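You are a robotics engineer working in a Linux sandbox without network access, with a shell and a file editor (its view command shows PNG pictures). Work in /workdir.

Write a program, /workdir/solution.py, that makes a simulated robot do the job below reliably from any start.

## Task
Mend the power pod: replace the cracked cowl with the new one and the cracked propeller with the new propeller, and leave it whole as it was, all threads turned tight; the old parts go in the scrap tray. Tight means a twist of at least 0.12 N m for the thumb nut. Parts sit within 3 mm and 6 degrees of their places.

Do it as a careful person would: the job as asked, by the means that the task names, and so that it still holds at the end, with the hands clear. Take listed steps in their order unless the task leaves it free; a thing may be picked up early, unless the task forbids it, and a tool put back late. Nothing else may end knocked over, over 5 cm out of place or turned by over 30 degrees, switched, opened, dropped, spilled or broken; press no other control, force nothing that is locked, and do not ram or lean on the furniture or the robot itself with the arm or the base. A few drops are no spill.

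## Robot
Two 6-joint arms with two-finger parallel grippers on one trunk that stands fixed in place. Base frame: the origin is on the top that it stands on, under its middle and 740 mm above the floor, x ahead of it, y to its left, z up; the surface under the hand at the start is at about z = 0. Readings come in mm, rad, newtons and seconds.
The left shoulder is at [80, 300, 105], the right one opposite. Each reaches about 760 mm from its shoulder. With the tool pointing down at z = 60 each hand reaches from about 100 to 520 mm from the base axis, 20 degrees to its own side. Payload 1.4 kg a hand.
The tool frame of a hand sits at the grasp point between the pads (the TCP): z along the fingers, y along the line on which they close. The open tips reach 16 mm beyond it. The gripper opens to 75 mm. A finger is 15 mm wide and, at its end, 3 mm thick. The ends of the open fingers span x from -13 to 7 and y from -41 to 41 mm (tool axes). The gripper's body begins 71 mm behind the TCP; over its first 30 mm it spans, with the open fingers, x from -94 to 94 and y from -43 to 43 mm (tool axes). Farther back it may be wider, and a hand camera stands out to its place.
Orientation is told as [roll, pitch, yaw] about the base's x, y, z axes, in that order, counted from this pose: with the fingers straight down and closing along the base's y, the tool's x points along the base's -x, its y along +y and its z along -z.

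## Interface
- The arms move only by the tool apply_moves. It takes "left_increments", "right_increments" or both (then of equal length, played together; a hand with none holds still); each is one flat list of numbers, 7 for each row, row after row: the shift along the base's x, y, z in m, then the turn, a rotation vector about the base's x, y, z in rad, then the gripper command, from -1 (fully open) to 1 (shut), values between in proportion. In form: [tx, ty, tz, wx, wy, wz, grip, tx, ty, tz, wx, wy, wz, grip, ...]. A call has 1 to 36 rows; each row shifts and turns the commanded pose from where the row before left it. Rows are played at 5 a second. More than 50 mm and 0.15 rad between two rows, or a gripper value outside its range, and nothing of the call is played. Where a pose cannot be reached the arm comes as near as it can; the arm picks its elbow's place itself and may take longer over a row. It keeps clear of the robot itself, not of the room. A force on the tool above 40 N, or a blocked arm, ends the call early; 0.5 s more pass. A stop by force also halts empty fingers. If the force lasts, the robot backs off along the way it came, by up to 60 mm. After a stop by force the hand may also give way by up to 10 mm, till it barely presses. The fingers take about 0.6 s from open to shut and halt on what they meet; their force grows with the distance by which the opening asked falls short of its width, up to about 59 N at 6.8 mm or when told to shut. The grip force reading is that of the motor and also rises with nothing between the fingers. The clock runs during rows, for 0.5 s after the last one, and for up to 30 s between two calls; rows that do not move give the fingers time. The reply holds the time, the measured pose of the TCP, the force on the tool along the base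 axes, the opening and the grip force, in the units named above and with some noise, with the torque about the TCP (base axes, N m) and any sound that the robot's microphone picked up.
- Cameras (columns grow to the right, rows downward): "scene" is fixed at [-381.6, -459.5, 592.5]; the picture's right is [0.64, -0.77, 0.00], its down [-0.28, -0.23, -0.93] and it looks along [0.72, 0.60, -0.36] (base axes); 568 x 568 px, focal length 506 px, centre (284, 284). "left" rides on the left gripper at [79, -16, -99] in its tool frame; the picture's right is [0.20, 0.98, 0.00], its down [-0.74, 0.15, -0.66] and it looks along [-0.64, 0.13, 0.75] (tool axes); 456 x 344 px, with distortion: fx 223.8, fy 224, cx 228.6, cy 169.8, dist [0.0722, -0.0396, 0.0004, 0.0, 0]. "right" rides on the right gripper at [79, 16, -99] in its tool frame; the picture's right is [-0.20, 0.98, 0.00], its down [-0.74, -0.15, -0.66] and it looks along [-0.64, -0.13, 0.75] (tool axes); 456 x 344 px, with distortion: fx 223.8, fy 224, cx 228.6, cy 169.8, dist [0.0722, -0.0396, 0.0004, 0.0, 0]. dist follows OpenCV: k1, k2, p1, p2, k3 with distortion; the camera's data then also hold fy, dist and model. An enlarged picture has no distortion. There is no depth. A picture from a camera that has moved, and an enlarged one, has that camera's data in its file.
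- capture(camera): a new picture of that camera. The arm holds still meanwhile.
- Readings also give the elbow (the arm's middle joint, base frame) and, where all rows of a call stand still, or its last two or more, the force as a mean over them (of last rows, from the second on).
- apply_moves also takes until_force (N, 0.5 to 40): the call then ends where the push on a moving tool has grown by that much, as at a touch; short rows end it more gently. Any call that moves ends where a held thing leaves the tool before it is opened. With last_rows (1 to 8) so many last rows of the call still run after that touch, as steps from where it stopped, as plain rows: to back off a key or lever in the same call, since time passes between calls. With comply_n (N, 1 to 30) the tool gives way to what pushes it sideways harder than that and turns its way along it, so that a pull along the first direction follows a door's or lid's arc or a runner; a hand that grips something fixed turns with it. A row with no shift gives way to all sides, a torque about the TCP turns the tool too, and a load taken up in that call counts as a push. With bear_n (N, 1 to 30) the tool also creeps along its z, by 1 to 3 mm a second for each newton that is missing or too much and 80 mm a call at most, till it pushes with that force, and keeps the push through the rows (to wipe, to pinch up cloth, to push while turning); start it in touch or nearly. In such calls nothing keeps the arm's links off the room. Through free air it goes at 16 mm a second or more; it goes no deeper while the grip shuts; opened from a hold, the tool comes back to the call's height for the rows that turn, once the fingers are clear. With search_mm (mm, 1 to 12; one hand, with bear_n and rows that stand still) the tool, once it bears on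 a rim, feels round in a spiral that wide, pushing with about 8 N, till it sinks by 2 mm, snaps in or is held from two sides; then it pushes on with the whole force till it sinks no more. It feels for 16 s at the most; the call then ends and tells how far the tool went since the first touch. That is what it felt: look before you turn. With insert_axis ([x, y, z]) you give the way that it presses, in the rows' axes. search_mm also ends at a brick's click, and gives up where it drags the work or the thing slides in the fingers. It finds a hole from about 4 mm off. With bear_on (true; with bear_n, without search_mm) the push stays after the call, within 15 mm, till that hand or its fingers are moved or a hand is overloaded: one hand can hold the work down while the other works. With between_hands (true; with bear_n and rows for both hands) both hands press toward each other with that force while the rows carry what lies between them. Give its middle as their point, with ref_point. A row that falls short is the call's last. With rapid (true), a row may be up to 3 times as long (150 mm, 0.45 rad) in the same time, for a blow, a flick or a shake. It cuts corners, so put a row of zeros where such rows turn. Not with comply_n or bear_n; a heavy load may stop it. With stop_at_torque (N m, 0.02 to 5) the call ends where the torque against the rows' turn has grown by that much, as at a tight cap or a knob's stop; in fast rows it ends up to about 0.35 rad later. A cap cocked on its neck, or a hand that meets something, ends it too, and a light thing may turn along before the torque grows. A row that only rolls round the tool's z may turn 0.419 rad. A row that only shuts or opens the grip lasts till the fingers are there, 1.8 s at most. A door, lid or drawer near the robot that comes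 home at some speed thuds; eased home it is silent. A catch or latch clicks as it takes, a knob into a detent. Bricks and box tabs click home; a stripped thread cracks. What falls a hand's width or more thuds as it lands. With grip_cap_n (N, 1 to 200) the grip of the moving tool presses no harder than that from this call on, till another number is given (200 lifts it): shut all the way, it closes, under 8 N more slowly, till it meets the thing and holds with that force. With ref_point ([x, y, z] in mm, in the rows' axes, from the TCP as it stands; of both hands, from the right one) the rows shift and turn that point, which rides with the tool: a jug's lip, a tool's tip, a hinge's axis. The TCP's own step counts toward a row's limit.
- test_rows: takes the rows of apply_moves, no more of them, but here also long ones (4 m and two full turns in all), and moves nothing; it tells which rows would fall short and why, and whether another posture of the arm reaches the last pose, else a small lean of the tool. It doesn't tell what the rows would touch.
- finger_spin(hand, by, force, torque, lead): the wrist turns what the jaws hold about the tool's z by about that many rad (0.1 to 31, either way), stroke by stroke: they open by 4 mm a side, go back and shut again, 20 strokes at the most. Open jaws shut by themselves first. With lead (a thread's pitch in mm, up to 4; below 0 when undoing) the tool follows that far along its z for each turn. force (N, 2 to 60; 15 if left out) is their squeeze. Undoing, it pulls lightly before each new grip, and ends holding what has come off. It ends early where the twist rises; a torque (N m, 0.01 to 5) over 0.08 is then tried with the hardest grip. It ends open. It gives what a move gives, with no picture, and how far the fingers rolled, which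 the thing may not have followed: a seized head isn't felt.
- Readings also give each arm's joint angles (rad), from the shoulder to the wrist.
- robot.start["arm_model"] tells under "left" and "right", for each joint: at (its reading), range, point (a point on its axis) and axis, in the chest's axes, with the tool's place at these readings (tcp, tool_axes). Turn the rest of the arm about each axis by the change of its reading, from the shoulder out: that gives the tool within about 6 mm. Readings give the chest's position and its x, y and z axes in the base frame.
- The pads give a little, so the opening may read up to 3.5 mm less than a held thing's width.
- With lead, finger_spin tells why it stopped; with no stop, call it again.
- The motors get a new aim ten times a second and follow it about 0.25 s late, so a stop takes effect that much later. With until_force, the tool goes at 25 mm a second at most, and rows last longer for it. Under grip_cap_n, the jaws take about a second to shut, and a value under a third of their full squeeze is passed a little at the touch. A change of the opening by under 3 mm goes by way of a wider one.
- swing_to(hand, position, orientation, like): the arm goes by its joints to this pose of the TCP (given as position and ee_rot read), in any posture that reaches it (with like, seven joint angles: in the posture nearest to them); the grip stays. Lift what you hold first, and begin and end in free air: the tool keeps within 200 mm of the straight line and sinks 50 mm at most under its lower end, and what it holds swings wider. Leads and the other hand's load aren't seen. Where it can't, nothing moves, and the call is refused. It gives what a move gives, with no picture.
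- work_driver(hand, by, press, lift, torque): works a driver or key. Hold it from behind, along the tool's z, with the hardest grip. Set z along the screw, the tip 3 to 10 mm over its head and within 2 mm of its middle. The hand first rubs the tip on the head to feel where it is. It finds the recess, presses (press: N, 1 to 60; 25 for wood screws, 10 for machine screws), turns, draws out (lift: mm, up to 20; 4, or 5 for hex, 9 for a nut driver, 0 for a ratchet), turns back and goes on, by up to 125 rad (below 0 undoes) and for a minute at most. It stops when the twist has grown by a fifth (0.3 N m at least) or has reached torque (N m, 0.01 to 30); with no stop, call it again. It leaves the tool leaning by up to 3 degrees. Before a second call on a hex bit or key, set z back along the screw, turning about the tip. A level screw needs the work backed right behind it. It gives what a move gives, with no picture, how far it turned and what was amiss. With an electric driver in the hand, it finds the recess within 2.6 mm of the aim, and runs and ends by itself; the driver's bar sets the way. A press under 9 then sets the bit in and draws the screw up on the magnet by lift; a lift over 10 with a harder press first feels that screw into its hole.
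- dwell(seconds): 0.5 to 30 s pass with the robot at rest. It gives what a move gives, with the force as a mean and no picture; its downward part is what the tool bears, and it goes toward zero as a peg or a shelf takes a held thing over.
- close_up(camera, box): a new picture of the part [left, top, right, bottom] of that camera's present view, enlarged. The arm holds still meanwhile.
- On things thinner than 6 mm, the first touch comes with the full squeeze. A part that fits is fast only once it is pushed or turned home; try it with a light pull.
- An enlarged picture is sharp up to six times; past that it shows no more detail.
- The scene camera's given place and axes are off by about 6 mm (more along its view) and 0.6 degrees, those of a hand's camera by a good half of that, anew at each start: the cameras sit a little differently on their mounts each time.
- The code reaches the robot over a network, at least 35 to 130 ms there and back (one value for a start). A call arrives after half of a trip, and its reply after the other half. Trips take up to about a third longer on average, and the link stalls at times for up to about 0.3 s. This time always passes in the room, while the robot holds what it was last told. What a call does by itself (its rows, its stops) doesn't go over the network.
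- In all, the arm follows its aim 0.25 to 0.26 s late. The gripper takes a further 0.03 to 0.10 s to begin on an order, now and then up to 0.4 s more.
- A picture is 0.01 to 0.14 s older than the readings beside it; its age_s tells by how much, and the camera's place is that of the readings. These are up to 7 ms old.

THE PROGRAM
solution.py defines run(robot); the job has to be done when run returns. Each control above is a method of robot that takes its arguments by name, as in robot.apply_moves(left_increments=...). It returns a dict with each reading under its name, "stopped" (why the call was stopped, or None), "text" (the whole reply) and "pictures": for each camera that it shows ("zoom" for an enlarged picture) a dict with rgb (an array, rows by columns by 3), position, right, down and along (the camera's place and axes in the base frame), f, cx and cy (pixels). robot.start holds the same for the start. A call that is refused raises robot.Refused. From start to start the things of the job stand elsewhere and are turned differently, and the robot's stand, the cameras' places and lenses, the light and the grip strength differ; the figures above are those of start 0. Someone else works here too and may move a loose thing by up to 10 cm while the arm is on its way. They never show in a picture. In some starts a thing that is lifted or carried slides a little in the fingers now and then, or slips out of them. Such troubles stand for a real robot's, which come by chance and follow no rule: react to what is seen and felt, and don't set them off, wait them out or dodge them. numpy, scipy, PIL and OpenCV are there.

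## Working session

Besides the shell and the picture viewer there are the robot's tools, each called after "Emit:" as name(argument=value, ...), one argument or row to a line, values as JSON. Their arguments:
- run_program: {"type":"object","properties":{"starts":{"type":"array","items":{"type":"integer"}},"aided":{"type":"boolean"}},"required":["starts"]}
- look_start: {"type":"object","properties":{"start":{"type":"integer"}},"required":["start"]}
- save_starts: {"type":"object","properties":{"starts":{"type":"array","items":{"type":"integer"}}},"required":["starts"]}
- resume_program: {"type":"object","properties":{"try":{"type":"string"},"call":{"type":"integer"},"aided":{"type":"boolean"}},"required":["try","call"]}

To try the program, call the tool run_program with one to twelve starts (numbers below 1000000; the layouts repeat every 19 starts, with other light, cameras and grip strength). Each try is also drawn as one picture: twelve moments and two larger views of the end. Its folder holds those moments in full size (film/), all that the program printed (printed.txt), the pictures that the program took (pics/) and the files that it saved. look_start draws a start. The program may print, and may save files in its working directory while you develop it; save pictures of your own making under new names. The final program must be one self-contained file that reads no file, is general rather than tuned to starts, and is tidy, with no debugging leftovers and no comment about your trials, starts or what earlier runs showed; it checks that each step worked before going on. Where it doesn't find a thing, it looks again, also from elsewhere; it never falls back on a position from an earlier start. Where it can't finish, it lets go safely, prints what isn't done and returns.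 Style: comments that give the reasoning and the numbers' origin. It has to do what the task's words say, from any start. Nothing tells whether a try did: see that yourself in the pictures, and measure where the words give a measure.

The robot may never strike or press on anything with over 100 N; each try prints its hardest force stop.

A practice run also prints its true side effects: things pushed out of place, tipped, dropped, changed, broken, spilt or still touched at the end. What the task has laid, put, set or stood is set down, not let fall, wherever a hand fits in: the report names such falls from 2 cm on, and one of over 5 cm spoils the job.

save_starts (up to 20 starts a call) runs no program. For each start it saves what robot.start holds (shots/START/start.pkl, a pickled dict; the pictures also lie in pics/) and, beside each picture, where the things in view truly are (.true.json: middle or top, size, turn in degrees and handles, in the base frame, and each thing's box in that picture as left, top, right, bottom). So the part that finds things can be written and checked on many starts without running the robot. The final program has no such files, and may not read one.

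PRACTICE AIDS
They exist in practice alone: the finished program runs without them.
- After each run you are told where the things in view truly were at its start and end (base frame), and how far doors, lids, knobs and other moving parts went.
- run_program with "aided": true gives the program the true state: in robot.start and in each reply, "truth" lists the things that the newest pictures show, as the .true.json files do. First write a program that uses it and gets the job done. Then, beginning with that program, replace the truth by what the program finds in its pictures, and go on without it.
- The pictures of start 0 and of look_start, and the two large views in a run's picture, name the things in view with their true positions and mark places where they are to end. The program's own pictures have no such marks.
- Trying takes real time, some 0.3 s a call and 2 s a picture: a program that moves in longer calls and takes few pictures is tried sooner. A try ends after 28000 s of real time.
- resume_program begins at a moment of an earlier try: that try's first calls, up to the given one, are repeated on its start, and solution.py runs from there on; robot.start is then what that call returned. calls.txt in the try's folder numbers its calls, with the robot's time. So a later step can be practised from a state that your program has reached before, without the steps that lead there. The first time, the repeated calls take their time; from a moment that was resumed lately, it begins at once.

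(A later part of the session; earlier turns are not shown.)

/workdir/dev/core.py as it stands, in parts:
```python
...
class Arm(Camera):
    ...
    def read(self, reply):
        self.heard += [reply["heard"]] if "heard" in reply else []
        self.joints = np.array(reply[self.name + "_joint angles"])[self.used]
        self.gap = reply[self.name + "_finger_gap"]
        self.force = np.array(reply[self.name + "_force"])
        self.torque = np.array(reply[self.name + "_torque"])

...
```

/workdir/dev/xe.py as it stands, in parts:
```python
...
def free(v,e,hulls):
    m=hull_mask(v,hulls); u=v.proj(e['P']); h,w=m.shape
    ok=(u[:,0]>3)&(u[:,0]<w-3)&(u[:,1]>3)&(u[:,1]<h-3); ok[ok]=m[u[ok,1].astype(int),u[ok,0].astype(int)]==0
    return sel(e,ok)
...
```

```bash
cd /workdir; cat > dev/nut.py <<'EOF'
import glob,re,ast,sys,numpy as np
for d in sorted(sum((glob.glob(f'/workdir/runs/{p}_*') for p in sys.argv[1:]),[])):
    L=open(d+'/log.txt').read().splitlines(); on=False; free=[]; sn=[]; turn=0; last=None; lat=[]
    for l in L:
        if 'STEP' in l: on='STEP 10' in l
        if not on or ' mv ' not in l: continue
        name=l.split(' mv ')[1].split()[0]; tz=float(l.split('Tz ')[1].split()[0]); gap=float(l.split('gap ')[1].split()[0])
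        yaw=float(re.findall(r'\[([^\]]*)\]',l)[2].split()[2])
        if 'tighten' in name:
            if gap<25 and 'grip' not in name and last is not None: turn+=((last-yaw+60)%360-60)
            if name=='tighten' and gap<25: free.append(f'{tz:.2f}'[-4:].lstrip('0')+('*' if 'torque grew' in l else '')) if abs(tz)>0.1 or 'torque grew' in l else None
            if 'snug' in name: sn.append(int(round(tz*100)))
        last=yaw
    print(d.split('/')[-1][4:],f'{turn/360:.2f}',' '.join(free),sn)
EOF
python3 dev/nut.py 033 034
```

```text
start10 6.01 .14* [23, 20, 18, 24, 19, 38, 55]
start12 5.99 .10* [9, 23, 23, 24, 32, 38, 57]
start13 6.01 .10* [16, 27, 25, 21, 28, 44]
start14 5.99 .17* [10, 23, 24, 23, 31, 50]
start15 5.99 .10* [12, 25, 31, 23, 24, 38, 50]
start201 6.00 .10* [9, 24, 19, 23, 32, 47]
start202 5.99 .11* [11, 25, 28, 29, 25, 33, 58]
start203 6.05 .12* .11* [11, 19, 17, 24, 31, 31, 34, 28, 28, 24, 18, 19, 23, 57]
start204 6.03 .12 .08* [14, 25, 25, 27, 29, 33, 38, 46]
start205 6.19 .11 .12 .10* .02* [10, 13, 26, 31, 35, 31, 35, 24, 21, 7, 26, 22, 27, 51]
start206 6.01 .08* [12, 17, 19, 31, 23, 19, 28, 25, 44]
start6 0.00  []
start1003 5.99 .10* [12, 17, 20, 28, 24, 45]
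start1011 5.98 .05* [7, 21, 24, 24, 25, 28, 47]
start15 6.03 .11* .03* [14, 16, 35, 38, 36, 35, 30, 28, 20, 17, 20, 33, 49]
start201 6.00 .14* [12, 22, 25, 25, 31, 52]
start2022 6.04 .14* .10* [13, 21, 22, 18, 18, 25, 38, 31, 35, 29, 26, 17, 23, 41]
start3037 5.98 .08* [26, 31, 26, 24, 22, 31, 52]
start4040 5.97 .08* [6, 17, 24, 16, 21, 22, 39]
start5058 5.97 .13* [12, 23, 22, 21, 21, 28, 45]
start6 6.00 .11 .12* .07* [8, 16, 18, 20, 14, 20, 19, 35, 29, 22, 23, 22, 28, 40]
start60007 5.98 .03* [16, 19, 12, 39]
start70111 6.01 .16* .10* [11, 11, 31, 10, 25, 15, 21, 14, 18, 20, 17, 26, 29, 42]
start812345 5.97 .14 .08* [21, 22, 27, 25, 22, 31, 56]
```

```bash
cd /workdir; ls; cat solution.py; wc -l dev/src/*.py; cat dev/build.py
```

```text
dev
pics
runs
shots
solution.py
start0
import sys; sys.path.insert(0,'/workdir/dev')
import harness
def run(robot):
    harness.go(robot)
  108 dev/src/10_geometry.py
  306 dev/src/20_bodies.py
   14 dev/src/25_parts.py
  235 dev/src/30_vision.py
  277 dev/src/40_arm.py
  243 dev/src/50_bench.py
  475 dev/src/60_job.py
 1658 total
import sys,glob,os
d=os.path.dirname(os.path.abspath(__file__))
src=''.join(open(f).read() for f in sorted(glob.glob(d+'/src/*.py')))
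open(d+'/core.py','w').write(src)
if len(sys.argv)>1 and sys.argv[1]=='final': open(d+'/../solution.py','w').write(src)
```

```bash
cd /workdir/dev; cat src/60_job.py
```

```text
# ---------------------------------------------------------------------- job

class Job(Bench):
    """Takes the pod apart from the top, and builds it up again with the new parts."""

    LEANS = np.radians([0, 4, 8, 12, 16, 20, 25, 30, 35])
    TURNS = np.radians([0, 20, -20, 40, -40, 60, -60, 80, -80, 100, -100])      # of the hand, from facing outward
    OVER_SHAFT = SHAFT_TIP + 6.0
    SPARE = 0.03                # rad more that a plan leaves each joint, since no grip comes out just as planned
    TWIST = 12 * DEG            # to and fro, to work a part onto the shaft
    # Offsets of the pecks (outward, sideways), with a fresh look before each round. The pictures
    # are least sure along the sight, so the pecks spread that way first.
    PECKS = [[(0, 0), (0, 0), (1.3, 0), (-1.3, 0)], [(0, 0), (0, 1.3), (0, -1.3), (2.5, 0)],
             [(0, 0), (-2.5, 0), (1.5, 1.5), (-1.5, -1.5)]]
    THREAD = 6.0                # mm, and as many turns: from where the nut takes the thread to where it is tight
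    TIGHT = 0.38                # N m: the 0.12 asked for, and well over the 0.15 that friction adds to the reading

    def __init__(self, robot):
        super().__init__(robot)
        self.cluttered = []     # spots that turned out not to be bare
        self.steps = [(self.cone, TABLE), (self.nut, TABLE), (self.washer, TABLE), (self.old_propeller, SCRAP),
                      (self.backplate, TABLE), (self.old_cowl, SCRAP),
                      (self.new_cowl, POD), (self.backplate, POD), (self.new_propeller, POD), (self.washer, POD),
                      (self.nut, POD), (self.cone, POD)]

    # Planning. A grasp is the pose of the thing in the tool frame.

    @staticmethod
    def gripping(thing, pose, yaw, lean):
        """The tool's pose on a thing. Leaning, the near corner of the fingertips is lowest, so the grip moves toward it."""
        axes, tip = tool_axes(yaw, lean), np.array([5 * np.sin(lean), 0, Fingers.TIP])
        return frame(pose[:3, 3] + (thing.level + (Fingers.NEAR - tip[0]) * np.sin(lean)) * Z - axes @ tip, axes)

    def plan(self, thing, destination):
        """The grasp with the least lean by which the hand can both take the thing and deliver it."""
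        outward = self.arm.azimuth(thing.pose[:3, 3])
        # Scrap gets some lean to spare, which is reach in case the tray is moved off meanwhile.
        for lean in self.LEANS[self.LEANS > 15 * DEG if destination == SCRAP and thing.place == POD else slice(None)]:
            yaws = outward + self.TURNS
            if isinstance(thing.body, Propeller):
                # The blades pass out between the fingers; there is room for 17 degrees of skew if need be.
                skews = (0, 17, -17) if lean > 18 * DEG else (0,)
                yaws = [yaw_of(thing.pose) + (side + skew) * DEG for skew in skews for side in (90, -90)]
            for yaw in yaws:
                grasp = inverse(self.gripping(thing, thing.pose, yaw, lean)) @ thing.pose
                if self.workable(thing, thing.place, thing.pose, grasp, self.SPARE):
                    if next(self.places(thing, destination, grasp, self.SPARE), None) is not None:
                        return grasp
                    if not thing.body.period:
                        break
        raise Trouble(f"the {self.arm.name} hand has no way to get the {thing} {destination}")

    def workable(self, thing, place, pose, grasp, spare):
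        """Whether the hand can go straight down to the thing at this pose and up again."""
        arm, tool = self.arm, pose @ inverse(grasp)
        if place == POD:
            twisted = [about(pose[:3, 3], side * self.TWIST * Z, 3 * Z) @ tool for side in (-1, 0, 1)]
            return arm.reaches(twisted, spare) and self.turn_on_shaft(thing, pose, grasp, spare) is not None
        points = carry(tool, Fingers(thing.opening).hull())
        if pose is not thing.pose:
            body = thing.body
            points = np.vstack([points, carry(pose, list(product(body.high[0] * np.r_[-1, 1], np.linspace(-1, 1, 15) * body.high[1], [0])))])
        return (all(distance_to(*other, points) > 4 for other in self.bodies(but=thing))
                and arm.reaches([lifted(tool, -10), lifted(tool, thing.headroom)], spare) and arm.clear_of_itself(tool, thing.opening))

    def turn_on_shaft(self, thing, pose, grasp, spare=0.0):
        """The turn from its seat in which a part can pass the shaft's tip. Lean gains height only to a hand that faces outward."""
        tool, axis = pose @ inverse(grasp), pose[:3, 3]
        aside = wrap(yaw_of(tool) - self.arm.azimuth(axis))
        for turn in -aside * np.linspace(0, 1, 4) if isinstance(thing.body, Propeller) else [0.0]:
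            if self.arm.reaches([about(axis, turn * Z, (self.OVER_SHAFT - thing.seat) * Z) @ tool], 0.025 + spare):
                return turn
        return None

    def places(self, thing, destination, grasp, spare=0.0):
        """The poses that a thing so gripped can be given at its destination, best first."""
        arm = self.arm
        if destination == POD:
            spots = [self.seated(thing)]
        elif destination == SCRAP:
            # The propeller lies along one side of the tray, and the cowl stands beside it.
            across, along = (38, (0,)) if thing.body.period else (20, (-65, 0, 65))
            spots = [self.tray.pose @ frame((x, y, Tray.FLOOR)) for x in (-across, across) for y in along]
            spots.sort(key=lambda spot: abs(norm(spot[:3, 3] - arm.foot) - 320))
        else:
            spots = self.parking(thing)
        for spot in spots:
            point = spot[:3, 3]
            yaws = arm.azimuth(point) - yaw_of(inverse(grasp)) + self.TURNS
            if thing.body.period and destination != TABLE:
                yaws = sorted(yaw_of(spot) + np.r_[0, np.pi], key=lambda yaw: abs(wrap(yaw - yaws[0])))
            for yaw in yaws:
                if all(norm(point - other) > 45 for other in self.cluttered) and self.workable(thing, destination, upright(point, yaw), grasp, spare):
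                    yield upright(point, yaw)

    def parking(self, thing):
        """Spots of the table with room round them, near the pod if may be. Past x = 350 the leaflet is too near."""
        others, costs = self.bodies(but=thing), []
        for radius, angle in product(range(185, 361, 25), np.radians(range(-72, 73, 6))):
            point = self.arm.foot + radius * heading(angle)
            room = min(distance_to(*other, point[None]) for other in others) - thing.body.width / 2
            if room > 25 and not self.in_tray(point) and point[0] < 350 and abs(point[1]) < 600:
                awkward = max(220 - radius, 0) + 3 * max(radius - 260, 0) + 4 * max(55 - room, 0)
                costs.append((norm(point - self.stand[:3, 3]) + awkward, tuple(point)))
        return [frame(point) for _, point in sorted(costs)[:40]]

    # Taking

    def approach(self, thing, destination):
        """Go over the thing and look at it once more, for it may have been moved; tells the grasp to take it with."""
        arm = self.arm
        for attempt in range(5):
            expected, grasp = thing.pose, self.plan(thing, destination)
            tool = expected @ inverse(grasp)
            over = arm.at_height(tool, tool[2, 3] + thing.headroom)
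            arm.travel(over, thing.opening)
            self.locate(thing)
            self.use(arm)
            moved, stayed = difference(thing.pose, expected), norm((arm.pose - over)[:3, 3]) < 15
            # A look from elsewhere is less exact, so it counts only when it is borne out by another.
            if norm(moved[:3]) < 12 and norm(moved[3:]) < 6 * DEG and (stayed or attempt):
                if not stayed:
                    arm.travel(over, thing.opening)
                return grasp
        raise Trouble(f"the {thing} is not where it is sought")

    def fetch(self, thing, destination):
        """Grip the thing and lift it clear."""
        arm, grasp = self.arm, self.approach(thing, destination)
        tool, was = thing.pose @ inverse(grasp), thing.place
        if thing.flat and was != POD and thing.floor <= Tray.FLOOR:
            # Resting the fingertips beside a flat part tells its height better than the picture does.
            floor = lifted(tool, -thing.level)
            arm.move(lifted(floor, 8), pace=8)
            over = arm.touch_down(floor)
            if over > 4.5:
                raise Trouble(f"the fingers came down on the {thing}")
            thing.pose = lifted(thing.pose, over)
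            arm.push(lifted(floor, over + 1.2))
        else:
            arm.move(arm.at_height(tool, tool[2, 3] + 7), pace=8)
            arm.settle(tool)
        arm.grip(0)
        self.take_hold(thing)
        if thing.floor == Rest.PIN_FOOT:
            self.rest, thing.floor = upright(thing.pose[:3, 3] * (1, 1, 0), yaw_of(thing.pose)), 0.0
        if was == POD:
            turn = self.turn_on_shaft(thing, thing.pose, grasp) or 0.0
            turned = about(thing.pose[:3, 3], turn * Z, 2 * Z) @ tool
            self.lift(turned, lifted(turned, self.OVER_SHAFT - thing.seat - 2))
        else:
            self.lift(lifted(arm.pose, 12), lifted(arm.pose, thing.headroom))

    def locate(self, thing):
        """Bring the thing's pose up to date from just above it."""
        if thing.place == POD:
            self.sight_pod()
            if isinstance(thing.body, Propeller):
                self.find_blades(thing)
            return
        seen = self.examine(self.arm, thing, thing.pose, 18)
        self.search(thing) if seen is None else self.note(thing, seen)
        if thing.floor == Rest.PIN_FOOT and thing.pose[2, 3] < Rest.PIN_FOOT / 2:
            thing.floor = 0.0       # it has been taken off its rest

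    def find_blades(self, propeller):
        """A propeller turns freely on the shaft, so a touch may have swung it."""
        seen = self.examine(self.arm, propeller, propeller.pose, 5)
        if seen is None:
            seen = self.examine(self.aimed_at(propeller.pose[:3, 3]), propeller, propeller.pose, 8)
        if seen is None:
            raise Trouble(f"the {propeller} is not seen on the pod")
        propeller.pose = self.seated(propeller, yaw_of(seen))

    def take_hold(self, thing):
        arm = self.arm
        if not thing.fills(arm.gap):
            raise Trouble(f"the fingers did not close on the {thing}")
        arm.held, arm.grasp, thing.place = thing, inverse(arm.pose) @ thing.pose, HAND
        arm.grasp[1, 3] = 0         # the fingers have centred it

    def lift(self, *goals):
        arm = self.arm
        arm.push(*goals, pace=6)
        if not arm.held.fills(arm.gap) or goals[-1][2, 3] - arm.pose[2, 3] > 12:
            raise Trouble(f"the {arm.held} did not come up")

    def check_hold(self):
        """See how the thing sits in the fingers now, for it may have slid."""
        arm = self.arm
        thing, body, guess = arm.held, arm.held.body, arm.pose @ arm.grasp
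        if not thing.fills(arm.gap):
            raise Trouble(f"the {thing} is out of the fingers")
        half = max(body.width / 2 + 7, 30 if body.period else 0)
        view = arm.look(carry(guess, list(product((-half, half), (-half, half), (-6, body.height + 6)))))
        view.blockers = [(Fingers(body.width + 1), arm.pose)]
        view.leniency = 0.4         # anything may lie behind a held part, the white leaflet too
        fit = track(view, body, guess, 4, 2 * DEG, 3 * DEG if body.period else None)
        if fit.share < 0.6:
            # Between two pads a thing can slide along them and tip about the line on which they close.
            tipped = [about(arm.pose[:3, 3], angle * arm.pose[:3, 1]) @ guess for angle in np.radians([-16, -8, 0, 8, 16])]
            slid = best(track(view, body, pose, 12, 4 * DEG, 6 * DEG if body.period else None) for pose in tipped)
            fit = slid if slid.share > fit.share + 0.15 else fit
        if fit.share < 0.4:
            raise Trouble(f"the {thing} cannot be made out in the fingers")
        sunk = (fit.pose[:3, 3] - guess[:3, 3]) @ guess[:3, 2]
        arm.grasp = inverse(arm.pose) @ fit.pose
        if not isinstance(body, Propeller) and abs(sunk) < 3.5:
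            self.correct_height(-sunk * (1.0 if thing.flat else 0.6))

    def correct_height(self, rise):
        """A picture tells a part's direction finely but its distance only to 3 mm; a height known by touch settles that."""
        arm = self.arm
        sight = centre_of(arm.held.body, arm.grasp) - arm.camera[:3, 3]
        arm.grasp = frame(sight * rise / (sight @ arm.grasp[:3, 2])) @ arm.grasp

    # Putting down

    def set_down(self, thing, destination):
        """Stand the thing on a free spot of the table or in the tray, by touch, and see that it lies there."""
        arm = self.arm
        if destination == SCRAP:
            # The held part hides the tray's far end, so the camera takes in the near one.
            self.aimed_at(self.tray.pose[:3, 3] - 60 * heading(arm.azimuth(self.tray.pose[:3, 3])))
            self.locate(self.tray)
        for pose in self.places(thing, destination, arm.grasp):
            tool = pose @ inverse(arm.grasp)
            arm.travel(arm.at_height(tool, tool[2, 3] + 115))
            self.check_hold()
            if self.is_free(thing, pose, destination):
                break
            self.cluttered += [pose[:3, 3]] if destination == TABLE else []
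        else:
            raise Trouble(f"there is no place for the {thing} {destination}")
        tool = lifted(pose, self.overhang()) @ inverse(arm.grasp)
        arm.move(lifted(tool, thing.headroom), lifted(tool, 10))
        if arm.touch_down(tool) > 7:
            raise Trouble(f"the {thing} came down on something")
        thing.floor = pose[2, 3]
        self.release(thing, TABLE)
        self.locate(thing)
        if destination == SCRAP:
            if not self.in_tray(thing.pose[:3, 3]):
                raise Trouble(f"the {thing} did not end in the tray")
            thing.place = SCRAP

    def overhang(self):
        """How far the fingertips reach below the held part's foot: they land first then, and the part sinks the rest."""
        tips = [(x, 0, Fingers.TIP) for x in (Fingers.FAR[-1], Fingers.NEAR)]
        return max(0.0, -carry(inverse(self.arm.grasp), tips)[:, 2].min())

    def release(self, thing, place):
        arm = self.arm
        arm.push(lifted(arm.pose, -0.5))
        pose, tool = arm.pose @ arm.grasp, arm.pose
        arm.grip(min(thing.opening, thing.body.width + 11))
        arm.held, thing.place = None, place
        thing.pose = self.seated(thing, yaw_of(pose)) if place == POD else upright(pose[:3, 3], yaw_of(pose))
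        arm.move(arm.at_height(tool, tool[2, 3] + 10), arm.at_height(tool, tool[2, 3] + thing.headroom), pace=10)

    def put_on(self, thing):
        """Bring the part over the shaft, feel it on, press it onto its seat and let go."""
        arm = self.arm
        seat = next(self.places(thing, POD, arm.grasp), None)
        if seat is None:
            raise Trouble(f"the {thing} cannot be put on as it is held")
        turned = upright(seat[:3, 3], yaw_of(seat) + self.turn_on_shaft(thing, seat, arm.grasp))
        over = lifted(turned, self.OVER_SHAFT - thing.seat)
        arm.travel(arm.at_height(over @ inverse(arm.grasp), (over @ inverse(arm.grasp))[2, 3] + 6))
        if thing is self.cone:
            # It snaps onto the backplate under about 4 N if it is within 2 mm of the middle.
            arm.heard.clear()
            self.peck(seat, over, lambda height: arm.heard[-1:] == ["snap"], 8, 0, 0)
        else:
            # A bore takes the shaft from 1.2 mm off; else it rests on the tip's chamfer, 0.8 mm down.
            tip = lifted(turned, SHAFT_TIP - 0.8 - thing.seat)
            self.peck(tip, over, lambda height: height < -3.7, 4, self.TWIST, 1.5)
            if thing is not self.nut:
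                arm.push(lifted(turned, 4) @ inverse(arm.grasp), lifted(seat, 4) @ inverse(arm.grasp), pace=5)
            self.press_home(lifted(seat, self.THREAD) if thing is self.nut else seat)
        self.release(thing, POD)

    def peck(self, pose, over, went_in, depth, twist, circle):
        """Press the held part at the pose in which it meets the pod, and at spots round it, till it goes in."""
        arm = self.arm
        outward, shift = rotation(yaw_of(arm.pose) * Z), np.zeros(3)
        for offsets in self.PECKS:
            self.check_hold()
            self.sight_pod()
            arm.move(lifted(pose, 5) @ inverse(arm.grasp), pace=5)
            for count, offset in enumerate(offsets):
                aim = frame(outward @ (*offset, 0)) @ pose
                arm.aim = arm.joints
                arm.push(frame(shift + 3.5 * Z) @ aim @ inverse(arm.grasp))
                self.press(frame(shift) @ aim, depth, twist, circle)
                off = (arm.pose @ arm.grasp - aim)[:3, 3]
                if went_in(off[2]):
                    return
                shift -= 0.5 * off * (1, 1, 0)
                # Where it has come to rest tells its height in the fingers.
                if count == 0 and 1 < abs(off[2]) < 5:
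                    self.correct_height(-0.7 * off[2])
                arm.push(lifted(pose, 5) @ inverse(arm.grasp))
            arm.move(over @ inverse(arm.grasp), pace=6)
        raise Trouble(f"the {arm.held} does not go on")

    def press_home(self, seat):
        arm = self.arm
        for depth, circle in ((6, 0), (8, 2), (11, 2), (14, 2)):
            self.press(seat, depth, 0 if arm.held.body.period else 8 * DEG, circle)
            if (arm.pose @ arm.grasp)[2, 3] - seat[2, 3] < 2.5 + self.overhang():
                return
        raise Trouble(f"the {arm.held} does not go home")

    def press(self, pose, depth, twist, circle):
        """Aim the held part that deep past a pose, and there work it to and fro and round a little circle."""
        arm = self.arm
        phases = np.linspace(0, 1, 11)[1:] * np.pi if circle else []
        shakes = [about(pose[:3, 3], twist * np.sin(2 * phase) * Z, circle * np.sin(phase) * heading(4 * phase) - phase / 2 * Z)
                  for phase in phases]
        deep = lifted(pose, -depth) @ inverse(arm.grasp)
        arm.push(deep, *(shake @ deep for shake in shakes), *([lifted(deep, -4)] if circle else []))

    # The thumb nut. The robot's own finger_spin sinks onto the washer here, so the strokes are made by hand.

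    def stroke(self, rise):
        """The grip on the seated nut, and how far the hand can swing to each side of it while rising by so much."""
        seat = self.seated(self.nut)
        for lean, swing in product(self.LEANS, np.radians([100, 88, 76, 64])):
            tool = self.gripping(self.nut, seat, self.arm.azimuth(seat[:3, 3]), lean)
            if self.arm.reaches([about(seat[:3, 3], side * swing * Z, rise * Z) @ tool for side in (-1, 0, 1)]):
                return tool, swing, lean
        raise Trouble("the hand cannot swing round the nut")

    def arc(self, tool, start, end, step):
        """Postures round the shaft between two (angle, rise) pairs."""
        count = int(np.ceil(abs(end[0] - start[0]) / step))
        goals = [about(self.stand[:3, 3], angle * Z, rise * Z) @ tool for angle, rise in np.linspace(start, end, count + 1)[1:]]
        return self.arm.path(goals, 40, turn=0.45)

    def go_to_nut(self, tool, angle):
        arm = self.arm
        arm.travel(arm.at_height(tool, tool[2, 3] + 25), self.nut.opening)
        self.sight_pod()
        arm.move(lifted(tool, 2), pace=6)
        arm.follow(self.arc(tool, (0, 2), (angle, 2), 0.14))

    def unscrew(self):
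        """Undo the nut stroke by stroke, with a light pull after each, till it comes up."""
        arm, nut, axis = self.arm, self.nut, self.stand[:3, 3]
        tool, swing, lean = self.stroke(self.THREAD + 2)
        quick = 0.35 / (1 + lean / (20 * DEG))      # a leaning wrist goes a long way round
        self.go_to_nut(tool, -swing)
        for turns in np.arange(0, 2 * self.THREAD, swing / np.pi):
            start, end = (-swing, min(turns, self.THREAD)), (swing, min(turns + swing / np.pi, self.THREAD))
            arm.move(about(axis, -swing * Z, start[1] * Z) @ tool)
            rows = [arm.aim, *self.arc(tool, start, end, quick if turns else 0.12)]
            arm.follow(rows + rows[-1:], [0] * (len(rows) + 1), rapid=True)
            if not nut.fills(arm.gap):
                raise Trouble("the fingers lost the nut")
            before = arm.pose[2, 3]
            if turns > self.THREAD - 2:
                arm.push(about(axis, swing * Z, (end[1] + 6) * Z) @ tool)
            if arm.pose[2, 3] - before > 3.5:
                nut.pose = lifted(self.seated(nut), self.THREAD + arm.pose[2, 3] - before)
                self.take_hold(nut)
                return self.lift(arm.at_height(arm.pose, tool[2, 3] + self.OVER_SHAFT - nut.seat))
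            rows = [arm.aim, *self.arc(tool, end, (-swing, end[1]), quick)]
            arm.follow(rows, [nut.opening] * len(rows), rapid=True)
        raise Trouble("the nut does not come off")

    def tighten(self):
        """Run the nut down, then turn it on in small steps till the twist is there."""
        arm, nut, axis = self.arm, self.nut, self.stand[:3, 3]
        tool, swing, lean = self.stroke(3)
        quick = 0.35 / (1 + lean / (20 * DEG))
        self.go_to_nut(tool, swing)
        for turns in np.arange(0, 2 * self.THREAD, swing / np.pi):
            arm.move(about(axis, swing * Z, Z) @ tool)
            arm.grip(0)
            if not nut.fills(arm.gap):
                raise Trouble("the fingers did not close on the nut")
            # Fingers that slip on a tight nut walk off it, so the last strokes are slow enough to stop in time.
            rows = self.arc(tool, (swing, 0), (-swing, -0.5), quick if turns + swing / np.pi < self.THREAD - 0.7 else 0.11)
            stop = arm.play(rows + rows[-1:], rapid=True, stop_at_torque=0.17)
            if stop and "torque" not in stop:
                raise Trouble(f"the hand was stopped at the nut ({stop})")
            tight = bool(stop or arm.torque[2] > 0.2) and self.snug()
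            if tight:
                arm.push(arm.pose)
            angle = wrap(yaw_of(arm.pose) - yaw_of(tool))
            rows = [arm.aim, *self.arc(tool, (angle, 0), (0 if tight else swing, 1), quick)]
            arm.follow(rows, [nut.opening] * len(rows), rapid=True)
            if tight:
                return arm.move(arm.at_height(tool, tool[2, 3] + nut.headroom), pace=8)
        raise Trouble("the nut does not get tight")

    def snug(self):
        """The wrist gives 1 degree for 0.2 N m, so steps of 1.5 degrees build the twist up gently."""
        arm, start = self.arm, self.arm.pose
        for step in range(1, 11):
            arm.push(about(self.stand[:3, 3], -1.5 * DEG * step * Z) @ start)
            if arm.torque[2] > self.TIGHT:
                return True
        return False

    # The whole

    def transfer(self, thing, destination):
        """Get a thing to its destination; after a mishap, from wherever it has got to."""
        for attempt in range(5):
            try:
                if attempt:
                    self.recover()
                if thing.place != destination:
                    ends = [thing.pose, {POD: self.stand, SCRAP: self.tray.pose, TABLE: thing.pose}[destination]]
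                    self.use(self.arms_for(*(pose[:3, 3] for pose in ends))[0])
                    self.unscrew() if thing is self.nut and thing.place == POD else self.fetch(thing, destination)
                    self.put_on(thing) if destination == POD else self.set_down(thing, destination)
                if thing is self.nut and destination == POD:
                    self.tighten()
                return
            except Trouble as trouble:
                print(f"Trouble with the {thing}: {trouble}.")
        raise Trouble(f"the {thing} could not be got {destination}")

    def recover(self):
        """Empty the hand safely: what it still holds is set down on the table."""
        arm = self.arm
        thing = arm.held
        if thing and thing.fills(arm.gap):
            pose = arm.pose @ arm.grasp
            if norm((pose - self.stand)[:2, 3]) < 10 and pose[2, 3] < self.OVER_SHAFT:
                arm.push(arm.at_height(arm.pose, arm.pose[2, 3] + self.OVER_SHAFT - pose[2, 3]), pace=6)
            return self.set_down(thing, TABLE)
        if thing:
            pose = arm.pose @ arm.grasp
            arm.held, thing.place, thing.floor = None, TABLE, 0.0
            thing.pose = upright(pose[:3, 3] * (1, 1, 0), yaw_of(pose))
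        arm.grip(min(max(arm.gap + 10, 30), arm.OPEN))

    def work(self):
        self.take_stock()
        while self.steps:
            self.transfer(*self.steps[0])
            self.steps.pop(0)

    def leave(self):
        """End with an empty hand, clear of everything."""
        for step in (self.recover, self.let_go, self.withdraw) if self.arm else ():
            with suppress(Trouble):
                step()

    def let_go(self):
        """If no better place was found for it, the held thing is lowered till it rests on whatever lies below."""
        arm = self.arm
        if arm.held:
            with suppress(Trouble):
                arm.play(arm.path([lifted(arm.pose, -(arm.pose @ arm.grasp)[2, 3] - 10)], 5), until_force=8)
            self.release(arm.held, TABLE)


def run(robot):
    job = Job(robot)
    try:
        job.work()
        print("The pod is mended, and the cracked parts are in the scrap tray.")
    except Trouble as trouble:
        print(f"Stopped: {trouble}.")
        for thing, destination in job.steps:
            print(f"Not done: putting the {thing} {destination}.")
    finally:
        job.leave()
```

```bash
cd /workdir/dev; cat src/10_geometry.py src/20_bodies.py src/25_parts.py
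```

```text
from collections import namedtuple
from contextlib import suppress
from itertools import product

import cv2
import numpy as np
from scipy.ndimage import gaussian_filter1d
from scipy.optimize import least_squares

X, Y, Z = np.eye(3)
DEG = np.pi / 180


class Trouble(Exception):
    """A step did not work; the text says which."""


# ---------------------------------------------------------------- geometry
# Lengths are in mm, angles in rad, and a pose is a 4 x 4 matrix.

def rotation(vector):
    return cv2.Rodrigues(np.asarray(vector, float))[0]


def rotvec(matrix):
    """The rotation vector of a matrix, exact for tiny turns too."""
    skew = np.array([matrix[2, 1] - matrix[1, 2], matrix[0, 2] - matrix[2, 0], matrix[1, 0] - matrix[0, 1]]) / 2
    sine, cosine = np.linalg.norm(skew), (np.trace(matrix[:3, :3]) - 1) / 2
    if cosine < -0.9:
        return cv2.Rodrigues(np.ascontiguousarray(matrix[:3, :3]))[0].ravel()
    return skew * (np.arctan2(sine, cosine) / sine if sine > 1e-12 else 1)


def frame(place=(0, 0, 0), axes=np.eye(3)):
    pose = np.eye(4)
    pose[:3, :3], pose[:3, 3] = axes, place
    return pose


def frame_of(place, columns):
    """A pose from axes that were rounded for printing."""
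    u, _, v = np.linalg.svd(np.array(columns, float).T)
    return frame(place, u @ v)


def upright(place, yaw=0.0):
    return frame(place, rotation(yaw * Z))


def about(point, vector, shift=(0, 0, 0)):
    """The motion that turns by a rotation vector round a point, then shifts."""
    axes = rotation(vector)
    return frame(point - axes @ point + shift, axes)


def inverse(pose):
    return frame(-pose[:3, 3] @ pose[:3, :3], pose[:3, :3].T)


def carry(pose, points):
    return np.asarray(points, float) @ pose[:3, :3].T + pose[:3, 3]


def difference(to, since):
    """Shift and rotation vector, along the outer axes, from one pose to another."""
    return np.r_[to[:3, 3] - since[:3, 3], rotvec(to[:3, :3] @ since[:3, :3].T)]


def stepped(pose, step):
    return frame(pose[:3, 3] + step[:3], rotation(step[3:]) @ pose[:3, :3])


def norm(vectors):
    return np.linalg.norm(vectors, axis=-1)


def unit(vectors):
    return vectors / (norm(vectors)[..., None] + 1e-12)


def heading(angle):
    return np.stack([np.cos(angle), np.sin(angle), np.zeros_like(angle)], -1)


def bearing(vector):
    return np.arctan2(vector[1], vector[0])


def wrap(angle, period=2 * np.pi):
    return (angle + period / 2) % period - period / 2


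def yaw_of(pose):
    """The bearing of a body's x, or the bearing that a hand faces."""
    return bearing(np.cross(pose[:3, 1], Z))


def lifted(pose, height):
    return frame(height * Z) @ pose


def tilt_of(pose):
    return np.arccos(np.clip(pose[2, 2], -1, 1))


def tool_axes(yaw, lean):
    """Fingers down, leaning toward the bearing yaw about the line on which they close."""
    return rotation(yaw * Z) @ rotation(-lean * Y) @ np.diag([-1.0, 1.0, -1.0])


# ------------------------------------------------------------------ bodies
# A body tells which of its edges to look for and which points lie inside it (to
# reckon what it hides). An edge point is a row of 12: place, tangent, outward
# direction and cue. The cue is the direction in log(R, G, B) in which the colour
# changes from outside to inside; logarithms make it blind to exposure and colour
# cast. A cue of zeros takes any edge.

ANY = np.zeros(3)
BRIGHTER = np.ones(3) / np.sqrt(3)
DARKER = -BRIGHTER
BLUER = np.array([-0.5, 0.0, 0.85])
REDDER = np.array([0.6, -0.7, -0.3])
YELLOWER = np.array([0.35, 0.35, -0.85])
ORANGER = np.array([0.7, -0.1, -0.7])
GREENER = np.array([-0.85, 0.45, 0.25])
WHITER = np.array([0.0, 0.3, 0.95])


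def edge_rows(places, tangents, outward, cue):
    return np.hstack(np.broadcast_arrays(np.atleast_2d(places), tangents, outward, cue))


def line(start, end, outward, cue, count):
    start, end = np.array(start, float), np.array(end, float)
    return edge_rows(np.linspace(start, end, count), unit(end - start), np.array(outward, float), cue)


def ring(centre, radius, cue, count, inward=False):
    out = heading(np.arange(count) * 2 * np.pi / count)
    return edge_rows(np.array(centre) + radius * out, np.cross(Z, out), -out if inward else out, cue)


def box_distance(points, half, top):
    return np.maximum((abs(points[..., :2]) - half).max(-1), points[..., 2] - top)


class Turned:
    """A body of revolution round its z, with its foot at z = 0."""

    period = 0.0                # the turn after which it looks the same again; 0 for any turn

    def __init__(self, profile, cue, bore=0.0):
        self.cue, self.bore = cue, bore
        self.levels, self.radii = np.array(profile, float).T
        self.height, self.width = self.levels[-1], 2 * self.radii.max()
        self.low, self.high = np.array([-self.width / 2, -self.width / 2, 0]), np.array([self.width / 2, self.width / 2, self.height])

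    def radius_at(self, level):
        return np.interp(level, self.levels, self.radii)

    def inside(self, points, margin):
        z = points[..., 2]
        return (z > -margin) & (z < self.height + margin) & (norm(points[..., :2]) < self.radius_at(z) + margin)

    def distance(self, points):
        return np.maximum(norm(points[..., :2]) - self.width / 2, points[..., 2] - self.height)

    def edges(self, eye):
        return np.vstack([self.flanks(eye), self.end(eye, 0.0, -1), self.end(eye, self.height, 1)])

    def end(self, eye, level, side):
        """The rim of the foot (side -1) or of the top (side 1), and the bore in it."""
        rim = ring(Z * level, self.radius_at(level), self.cue, 48)
        sight = unit(eye - rim[:, :3])
        face_seen = side * sight[:, 2] > 0
        wall_seen = (sight * self.wall_normals(rim[:, 6:9], level)).sum(1) > 0
        # Between two faces of the same part only the shading tells an edge.
        rim[face_seen & wall_seen, 9:] = ANY
        rim[~face_seen & wall_seen, 6:9] = side * Z
        rim = rim[face_seen | wall_seen]
        return np.vstack([rim, ring(Z * level, self.bore / 2, ANY, 24)]) if self.bore and face_seen.all() else rim

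    def slope_at(self, level):
        low, high = np.maximum(level - 0.3, 0), np.minimum(level + 0.3, self.height)
        return (self.radius_at(high) - self.radius_at(low)) / (high - low)

    def wall_normals(self, outward, level):
        return unit(outward - np.multiply.outer(self.slope_at(level), Z))

    def flanks(self, eye):
        """The two lines along which the sight grazes the wall."""
        levels = np.linspace(0, self.height, int(np.clip(self.height / 2, 5, 26)) + 2)[1:-1]
        radii, slopes = self.radius_at(levels), self.slope_at(levels)
        cosine = (radii + slopes * (eye[2] - levels)) / max(norm(eye[:2]), 1e-6)
        rows = []
        for side in (-1, 1):
            out = heading(bearing(eye) + side * np.arccos(np.clip(cosine, -1, 1)))
            places = radii[:, None] * out + levels[:, None] * Z
            normals = self.wall_normals(out, levels)
            rows.append(edge_rows(places, np.cross(normals, unit(eye - places)), normals, self.cue)[abs(cosine) < 0.97])
        return np.vstack(rows)


class Cone(Turned):
    """Half an ellipsoid, with a notch for each blade in its foot, along its y."""
    period = np.pi
    NOTCH, NOTCH_TOP = 30 * DEG, 10.0

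    def __init__(self):
        super().__init__([(50 * np.sin(a), 23.1 * np.cos(a)) for a in np.linspace(0, 1.52, 20)], WHITER)

    def edges(self, eye):
        rows = np.vstack([self.flanks(eye), self.end(eye, 0.0, -1)])
        cut = (rows[:, 2] < self.NOTCH_TOP) & (abs(unit(rows[:, :2])[:, 1]) > np.cos(self.NOTCH))
        return np.vstack([rows[~cut], self.notches(eye)])

    def notches(self, eye):
        rows = []
        for middle in (np.pi / 2, -np.pi / 2):
            out = heading(middle + np.linspace(-0.85, 0.85, 12) * self.NOTCH)
            rows.append(edge_rows(out * self.radius_at(self.NOTCH_TOP) + Z * self.NOTCH_TOP, np.cross(Z, out), -Z, BRIGHTER))
            for side in (-1, 1):
                out = heading(middle + side * self.NOTCH)
                rows.append(line(out * self.radius_at(1) + Z, out * self.radius_at(9) + 9 * Z, side * np.cross(out, Z), BRIGHTER, 9))
        rows = np.vstack(rows)
        return rows[(unit(rows[:, :2]) * unit(eye - rows[:, :3])[:, :2]).sum(1) > 0.08]


class Propeller(Turned):
    """A hub with two twisted blades along its y."""
    period = np.pi
    STATIONS = np.array([8.0, 22.0, 34.0, 46.0, 58.0, 70.0, 82.0, 92.0, 98.0])
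    HALF_WIDTHS = np.array([3.8, 5.15, 6.85, 9.0, 9.3, 8.65, 6.75, 4.55, 1.5])
    RISES = np.array([2.3, 3.0, 3.3, 3.35, 2.95, 2.05, 1.25, 0.7, 0.1])     # of one edge; the other drops as much

    def __init__(self, cue):
        super().__init__([(0, 9), (9, 9)], cue, bore=6.5)
        self.low, self.high = np.array([-9.3, -98.0, 0.0]), np.array([9.3, 98.0, 9.0])

    def blade(self, along, across):
        """The point of a blade at that y; across runs from -1 at one edge to 1 at the other."""
        width, rise = (np.interp(abs(along), self.STATIONS, values) for values in (self.HALF_WIDTHS, self.RISES))
        return np.stack([across * width, along, self.height / 2 - np.sign(along) * across * rise], -1)

    def inside(self, points, margin):
        width = np.interp(abs(points[..., 1]), self.STATIONS, self.HALF_WIDTHS)
        level = self.blade(points[..., 1], points[..., 0] / width)[..., 2]
        return super().inside(points, margin) | ((abs(points[..., 0]) < width + margin) & (abs(points[..., 2] - level) < 0.7)
                                                 & (abs(points[..., 1]) < self.high[1]))

    def distance(self, points):
        return box_distance(points, self.high[:2], self.height)

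    def edges(self, eye):
        along = np.r_[-96:-11:3.0, 12:97:3.0]
        return np.vstack([super().edges(eye)] + [
            edge_rows(self.blade(along, side), unit(self.blade(along + 0.5, side) - self.blade(along - 0.5, side)),
                      unit(self.blade(along, side) - self.blade(along, 0)), self.cue) for side in (-1, 1)])


def box_outline(eye, half, foot, top, cue, count, corner=4.0):
    """The outline of an upright box: the foot of each side that faces the eye, the top of the others."""
    rows = []
    for out in (X, -X, Y, -Y):
        along = np.cross(Z, out)
        depth, span = abs(out[:2]) @ half, (abs(along[:2]) @ half - corner) * along
        faces = eye @ out > depth
        middle = out * depth + Z * (foot if faces else top)
        rows.append(line(middle - span, middle + span, -Z if faces else out, cue, count))
    return np.vstack(rows)


class Tray:
    """The scrap tray, with its long side along its y."""
    period, height, FLOOR = np.pi, 30.0, 4.0
    low, high = np.array([-75.0, -125.0, 0.0]), np.array([75.0, 125.0, 30.0])

    def inside(self, points, margin):
        return np.zeros(points.shape[:-1], bool)

    def distance(self, points):
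        """From its wall, which is 3 mm thick."""
        return np.maximum(abs((abs(points[..., :2]) - self.high[:2] + 1.5).max(-1)) - 1.5, points[..., 2] - self.height)

    def edges(self, eye):
        return box_outline(eye, self.high[:2], 0.0, self.height, GREENER, 30, corner=18.0)


class Rest:
    """The strip of wood, with a pin, that the new propeller lies on. It is hard to tell from the table."""
    PIN_FOOT = 15.0
    low, high = np.array([-16.0, -60.0, 0.0]), np.array([16.0, 60.0, 23.0])

    def inside(self, points, margin):
        return np.zeros(points.shape[:-1], bool)

    def distance(self, points):
        return box_distance(points, self.high[:2], self.high[2])


class Stand:
    """The pod's stand: a dark board with four screws, and on two cheeks a pale plate."""
    period = np.pi
    BOARD, BOARD_TOP = np.array([54.8, 74.8]), 12.0
    PLATE, PLATE_FOOT, PLATE_TOP = np.array([38.0, 40.0]), 32.0, 36.0
    SCREWS, SCREW_RADIUS = np.array([43.0, 63.0, 13.0]), 4.0
    low, high = np.r_[-BOARD, 0], np.r_[BOARD, PLATE_TOP]

    def inside(self, points, margin):
        z = points[..., 2]
        return (z > 14) & (z < self.PLATE_TOP + margin) & (abs(points[..., :2]) < self.PLATE + margin).all(-1)

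    def distance(self, points):
        return np.minimum(box_distance(points, self.BOARD, self.BOARD_TOP), box_distance(points, self.PLATE, self.PLATE_TOP))

    def edges(self, eye):
        return np.vstack([*(ring(self.SCREWS * (a, b, 1), self.SCREW_RADIUS, BLUER, 12) for a in (-1, 1) for b in (-1, 1)),
                          box_outline(eye, self.PLATE, self.PLATE_FOOT, self.PLATE_TOP, BRIGHTER, 22),
                          box_outline(eye, self.BOARD, 0.0, self.BOARD_TOP, DARKER, 10)])


class Fingers:
    """Both fingers in the tool frame, as their outlines show in the hand's own camera."""
    NEAR, TIP = 5.85, 15.3                                  # the side toward the camera; the flat end
    LEVELS = np.array([-70.0, -40.0, -12.2, TIP])
    THICKNESS = np.array([32.0, 18.5, 7.15, 2.3])
    FAR = np.array([-71.6, -48.8, -27.7, -6.8])             # the sloping side

    def __init__(self, gap):
        self.gap = gap
        self.low = np.array([self.FAR[0], -gap / 2 - self.THICKNESS[0], self.LEVELS[0]])
        self.high = np.array([self.NEAR, gap / 2 + self.THICKNESS[0], self.TIP])

    def inside(self, points, margin):
        x, z = points[..., 0], points[..., 2]
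        depth = abs(points[..., 1]) - self.gap / 2
        return ((z < self.TIP + margin) & (x < self.NEAR + margin) & (x > np.interp(z, self.LEVELS, self.FAR) - margin)
                & (depth > -margin) & (depth < np.interp(z, self.LEVELS, self.THICKNESS) + margin))

    def edges(self, eye):
        rows = []
        for side in (-1, 1):
            def near(z):
                return self.NEAR, side * (self.gap / 2 + np.interp(z, self.LEVELS, self.THICKNESS)), z

            def far(z):
                return np.interp(z, self.LEVELS, self.FAR), side * self.gap / 2, z

            pad = side * self.gap / 2
            rows += [line(near(12), near(-9), side * Y, DARKER, 14), line(near(-15), near(-35), side * Y, DARKER, 8),
                     line(far(13), far(-12), -X, DARKER, 14),
                     line((-4.5, pad, self.TIP), (3.5, pad, self.TIP), Z, DARKER, 6)]
        return np.vstack(rows)

    def hull(self):
        """Points on the underside of the whole hand: fingers, the plate they slide on, and the camera."""
        fingers = [(x, side * (self.gap / 2 + np.interp(z, self.LEVELS, self.THICKNESS) * depth), z)
                   for z in np.linspace(self.LEVELS[0], self.TIP, 10) for side in (-1, 1) for depth in (0, 1)
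                   for x in np.linspace(np.interp(z, self.LEVELS, self.FAR), self.NEAR, 5)]
        plate = product(np.linspace(-94, 50, 16), np.linspace(-1, 1, 15) * (self.gap / 2 + 35), [-68])
        camera = product(np.linspace(60, 100, 5), np.linspace(-36, 36, 8), [-79])
        return np.array([*fingers, *plate, *camera])


class Group:
    """Bodies that keep their places to each other, taken as one."""
    period = np.pi

    def __init__(self, members):
        self.members = members
        corners = np.vstack([corners_of(body, pose) for body, pose in members])
        self.low, self.high = corners.min(0), corners.max(0)

    def edges(self, eye):
        return np.vstack([placed_edges(pose, body.edges(carry(inverse(pose), eye))) for body, pose in self.members])


def placed_edges(pose, rows):
    axes = pose[:3, :3].T
    return np.hstack([carry(pose, rows[:, :3]), rows[:, 3:6] @ axes, rows[:, 6:9] @ axes, rows[:, 9:]])


def centre_of(body, pose):
    return carry(pose, (body.low + body.high) / 2)


def corners_of(body, pose, margin=0.0):
    return carry(pose, list(product(*zip(body.low - margin, body.high + margin))))


def footprint(body, pose, margin):
    """Points all over the ground that the upright body covers, and that much round it."""
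    grid = np.array(list(product(*(np.linspace(-1, 1, 21) * (half + margin) for half in body.high[:2]), [0.0])))
    return carry(pose, grid[norm(grid) <= body.high[0] + margin] if body.high[0] == body.high[1] else grid)


def distance_to(body, pose, points):
    """How far the nearest of the points is beside the upright body or above it."""
    return body.distance(carry(inverse(pose), points)).min()


def hides(body, pose, points, eye, margin):
    """Which of the points the body hides from the eye: their sight lines are sampled inside its box."""
    if isinstance(body, Group):
        return np.any([hides(member, pose @ place, points, eye, margin) for member, place in body.members], 0)
    local, eye = carry(inverse(pose), points), carry(inverse(pose), eye)
    sight = unit(eye - local)
    crossings = (np.array([body.low - 1, body.high + 1])[:, None] - local) / (sight + 1e-9)
    first = np.maximum(crossings.min(0).max(1), 0.8 + 2 * max(margin, 0))
    last = np.minimum(crossings.max(0).min(1), norm(eye - local) - 20)
    hidden = last > first
    along = np.linspace(first[hidden], last[hidden], 40).T
    hidden[hidden] = body.inside(local[hidden, None] + along[..., None] * sight[hidden, None], margin).any(1)
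    return hidden


# The parts, as measured in close-ups; heights are over the table.
STAND, TRAY, REST, CONE = Stand(), Tray(), Rest(), Cone()
COWL_PROFILE = [(0, 28.4), (26, 28.4), (35, 27.5), (41, 26.5), (46, 25.1), (51, 23.5)]
OLD_COWL, NEW_COWL = Turned(COWL_PROFILE, REDDER, bore=24.7), Turned(COWL_PROFILE, YELLOWER, bore=24.7)
OLD_PROPELLER, NEW_PROPELLER = Propeller(ANY), Propeller(ORANGER)
BACKPLATE = Turned([(0, 23), (8, 23)], DARKER, bore=6.5)
WASHER = Turned([(0, 11.5), (6, 11.45)], ANY, bore=6.6)
NUT = Turned([(0, 10.55), (10.4, 10.55), (11.1, 10.03)], YELLOWER, bore=6.3)
SHAFT_TIP = 128.2
MOTOR = [(Turned([(0, 14.6), (22, 14.6)], BLUER), frame(56 * Z))]
SHAFT = [(Turned([(0, 8), (12, 8)], ANY), frame(78 * Z)),
         (Turned([(0, 2.95), (36.2, 2.95), (37.2, 2)], ANY), frame(91 * Z))]
```

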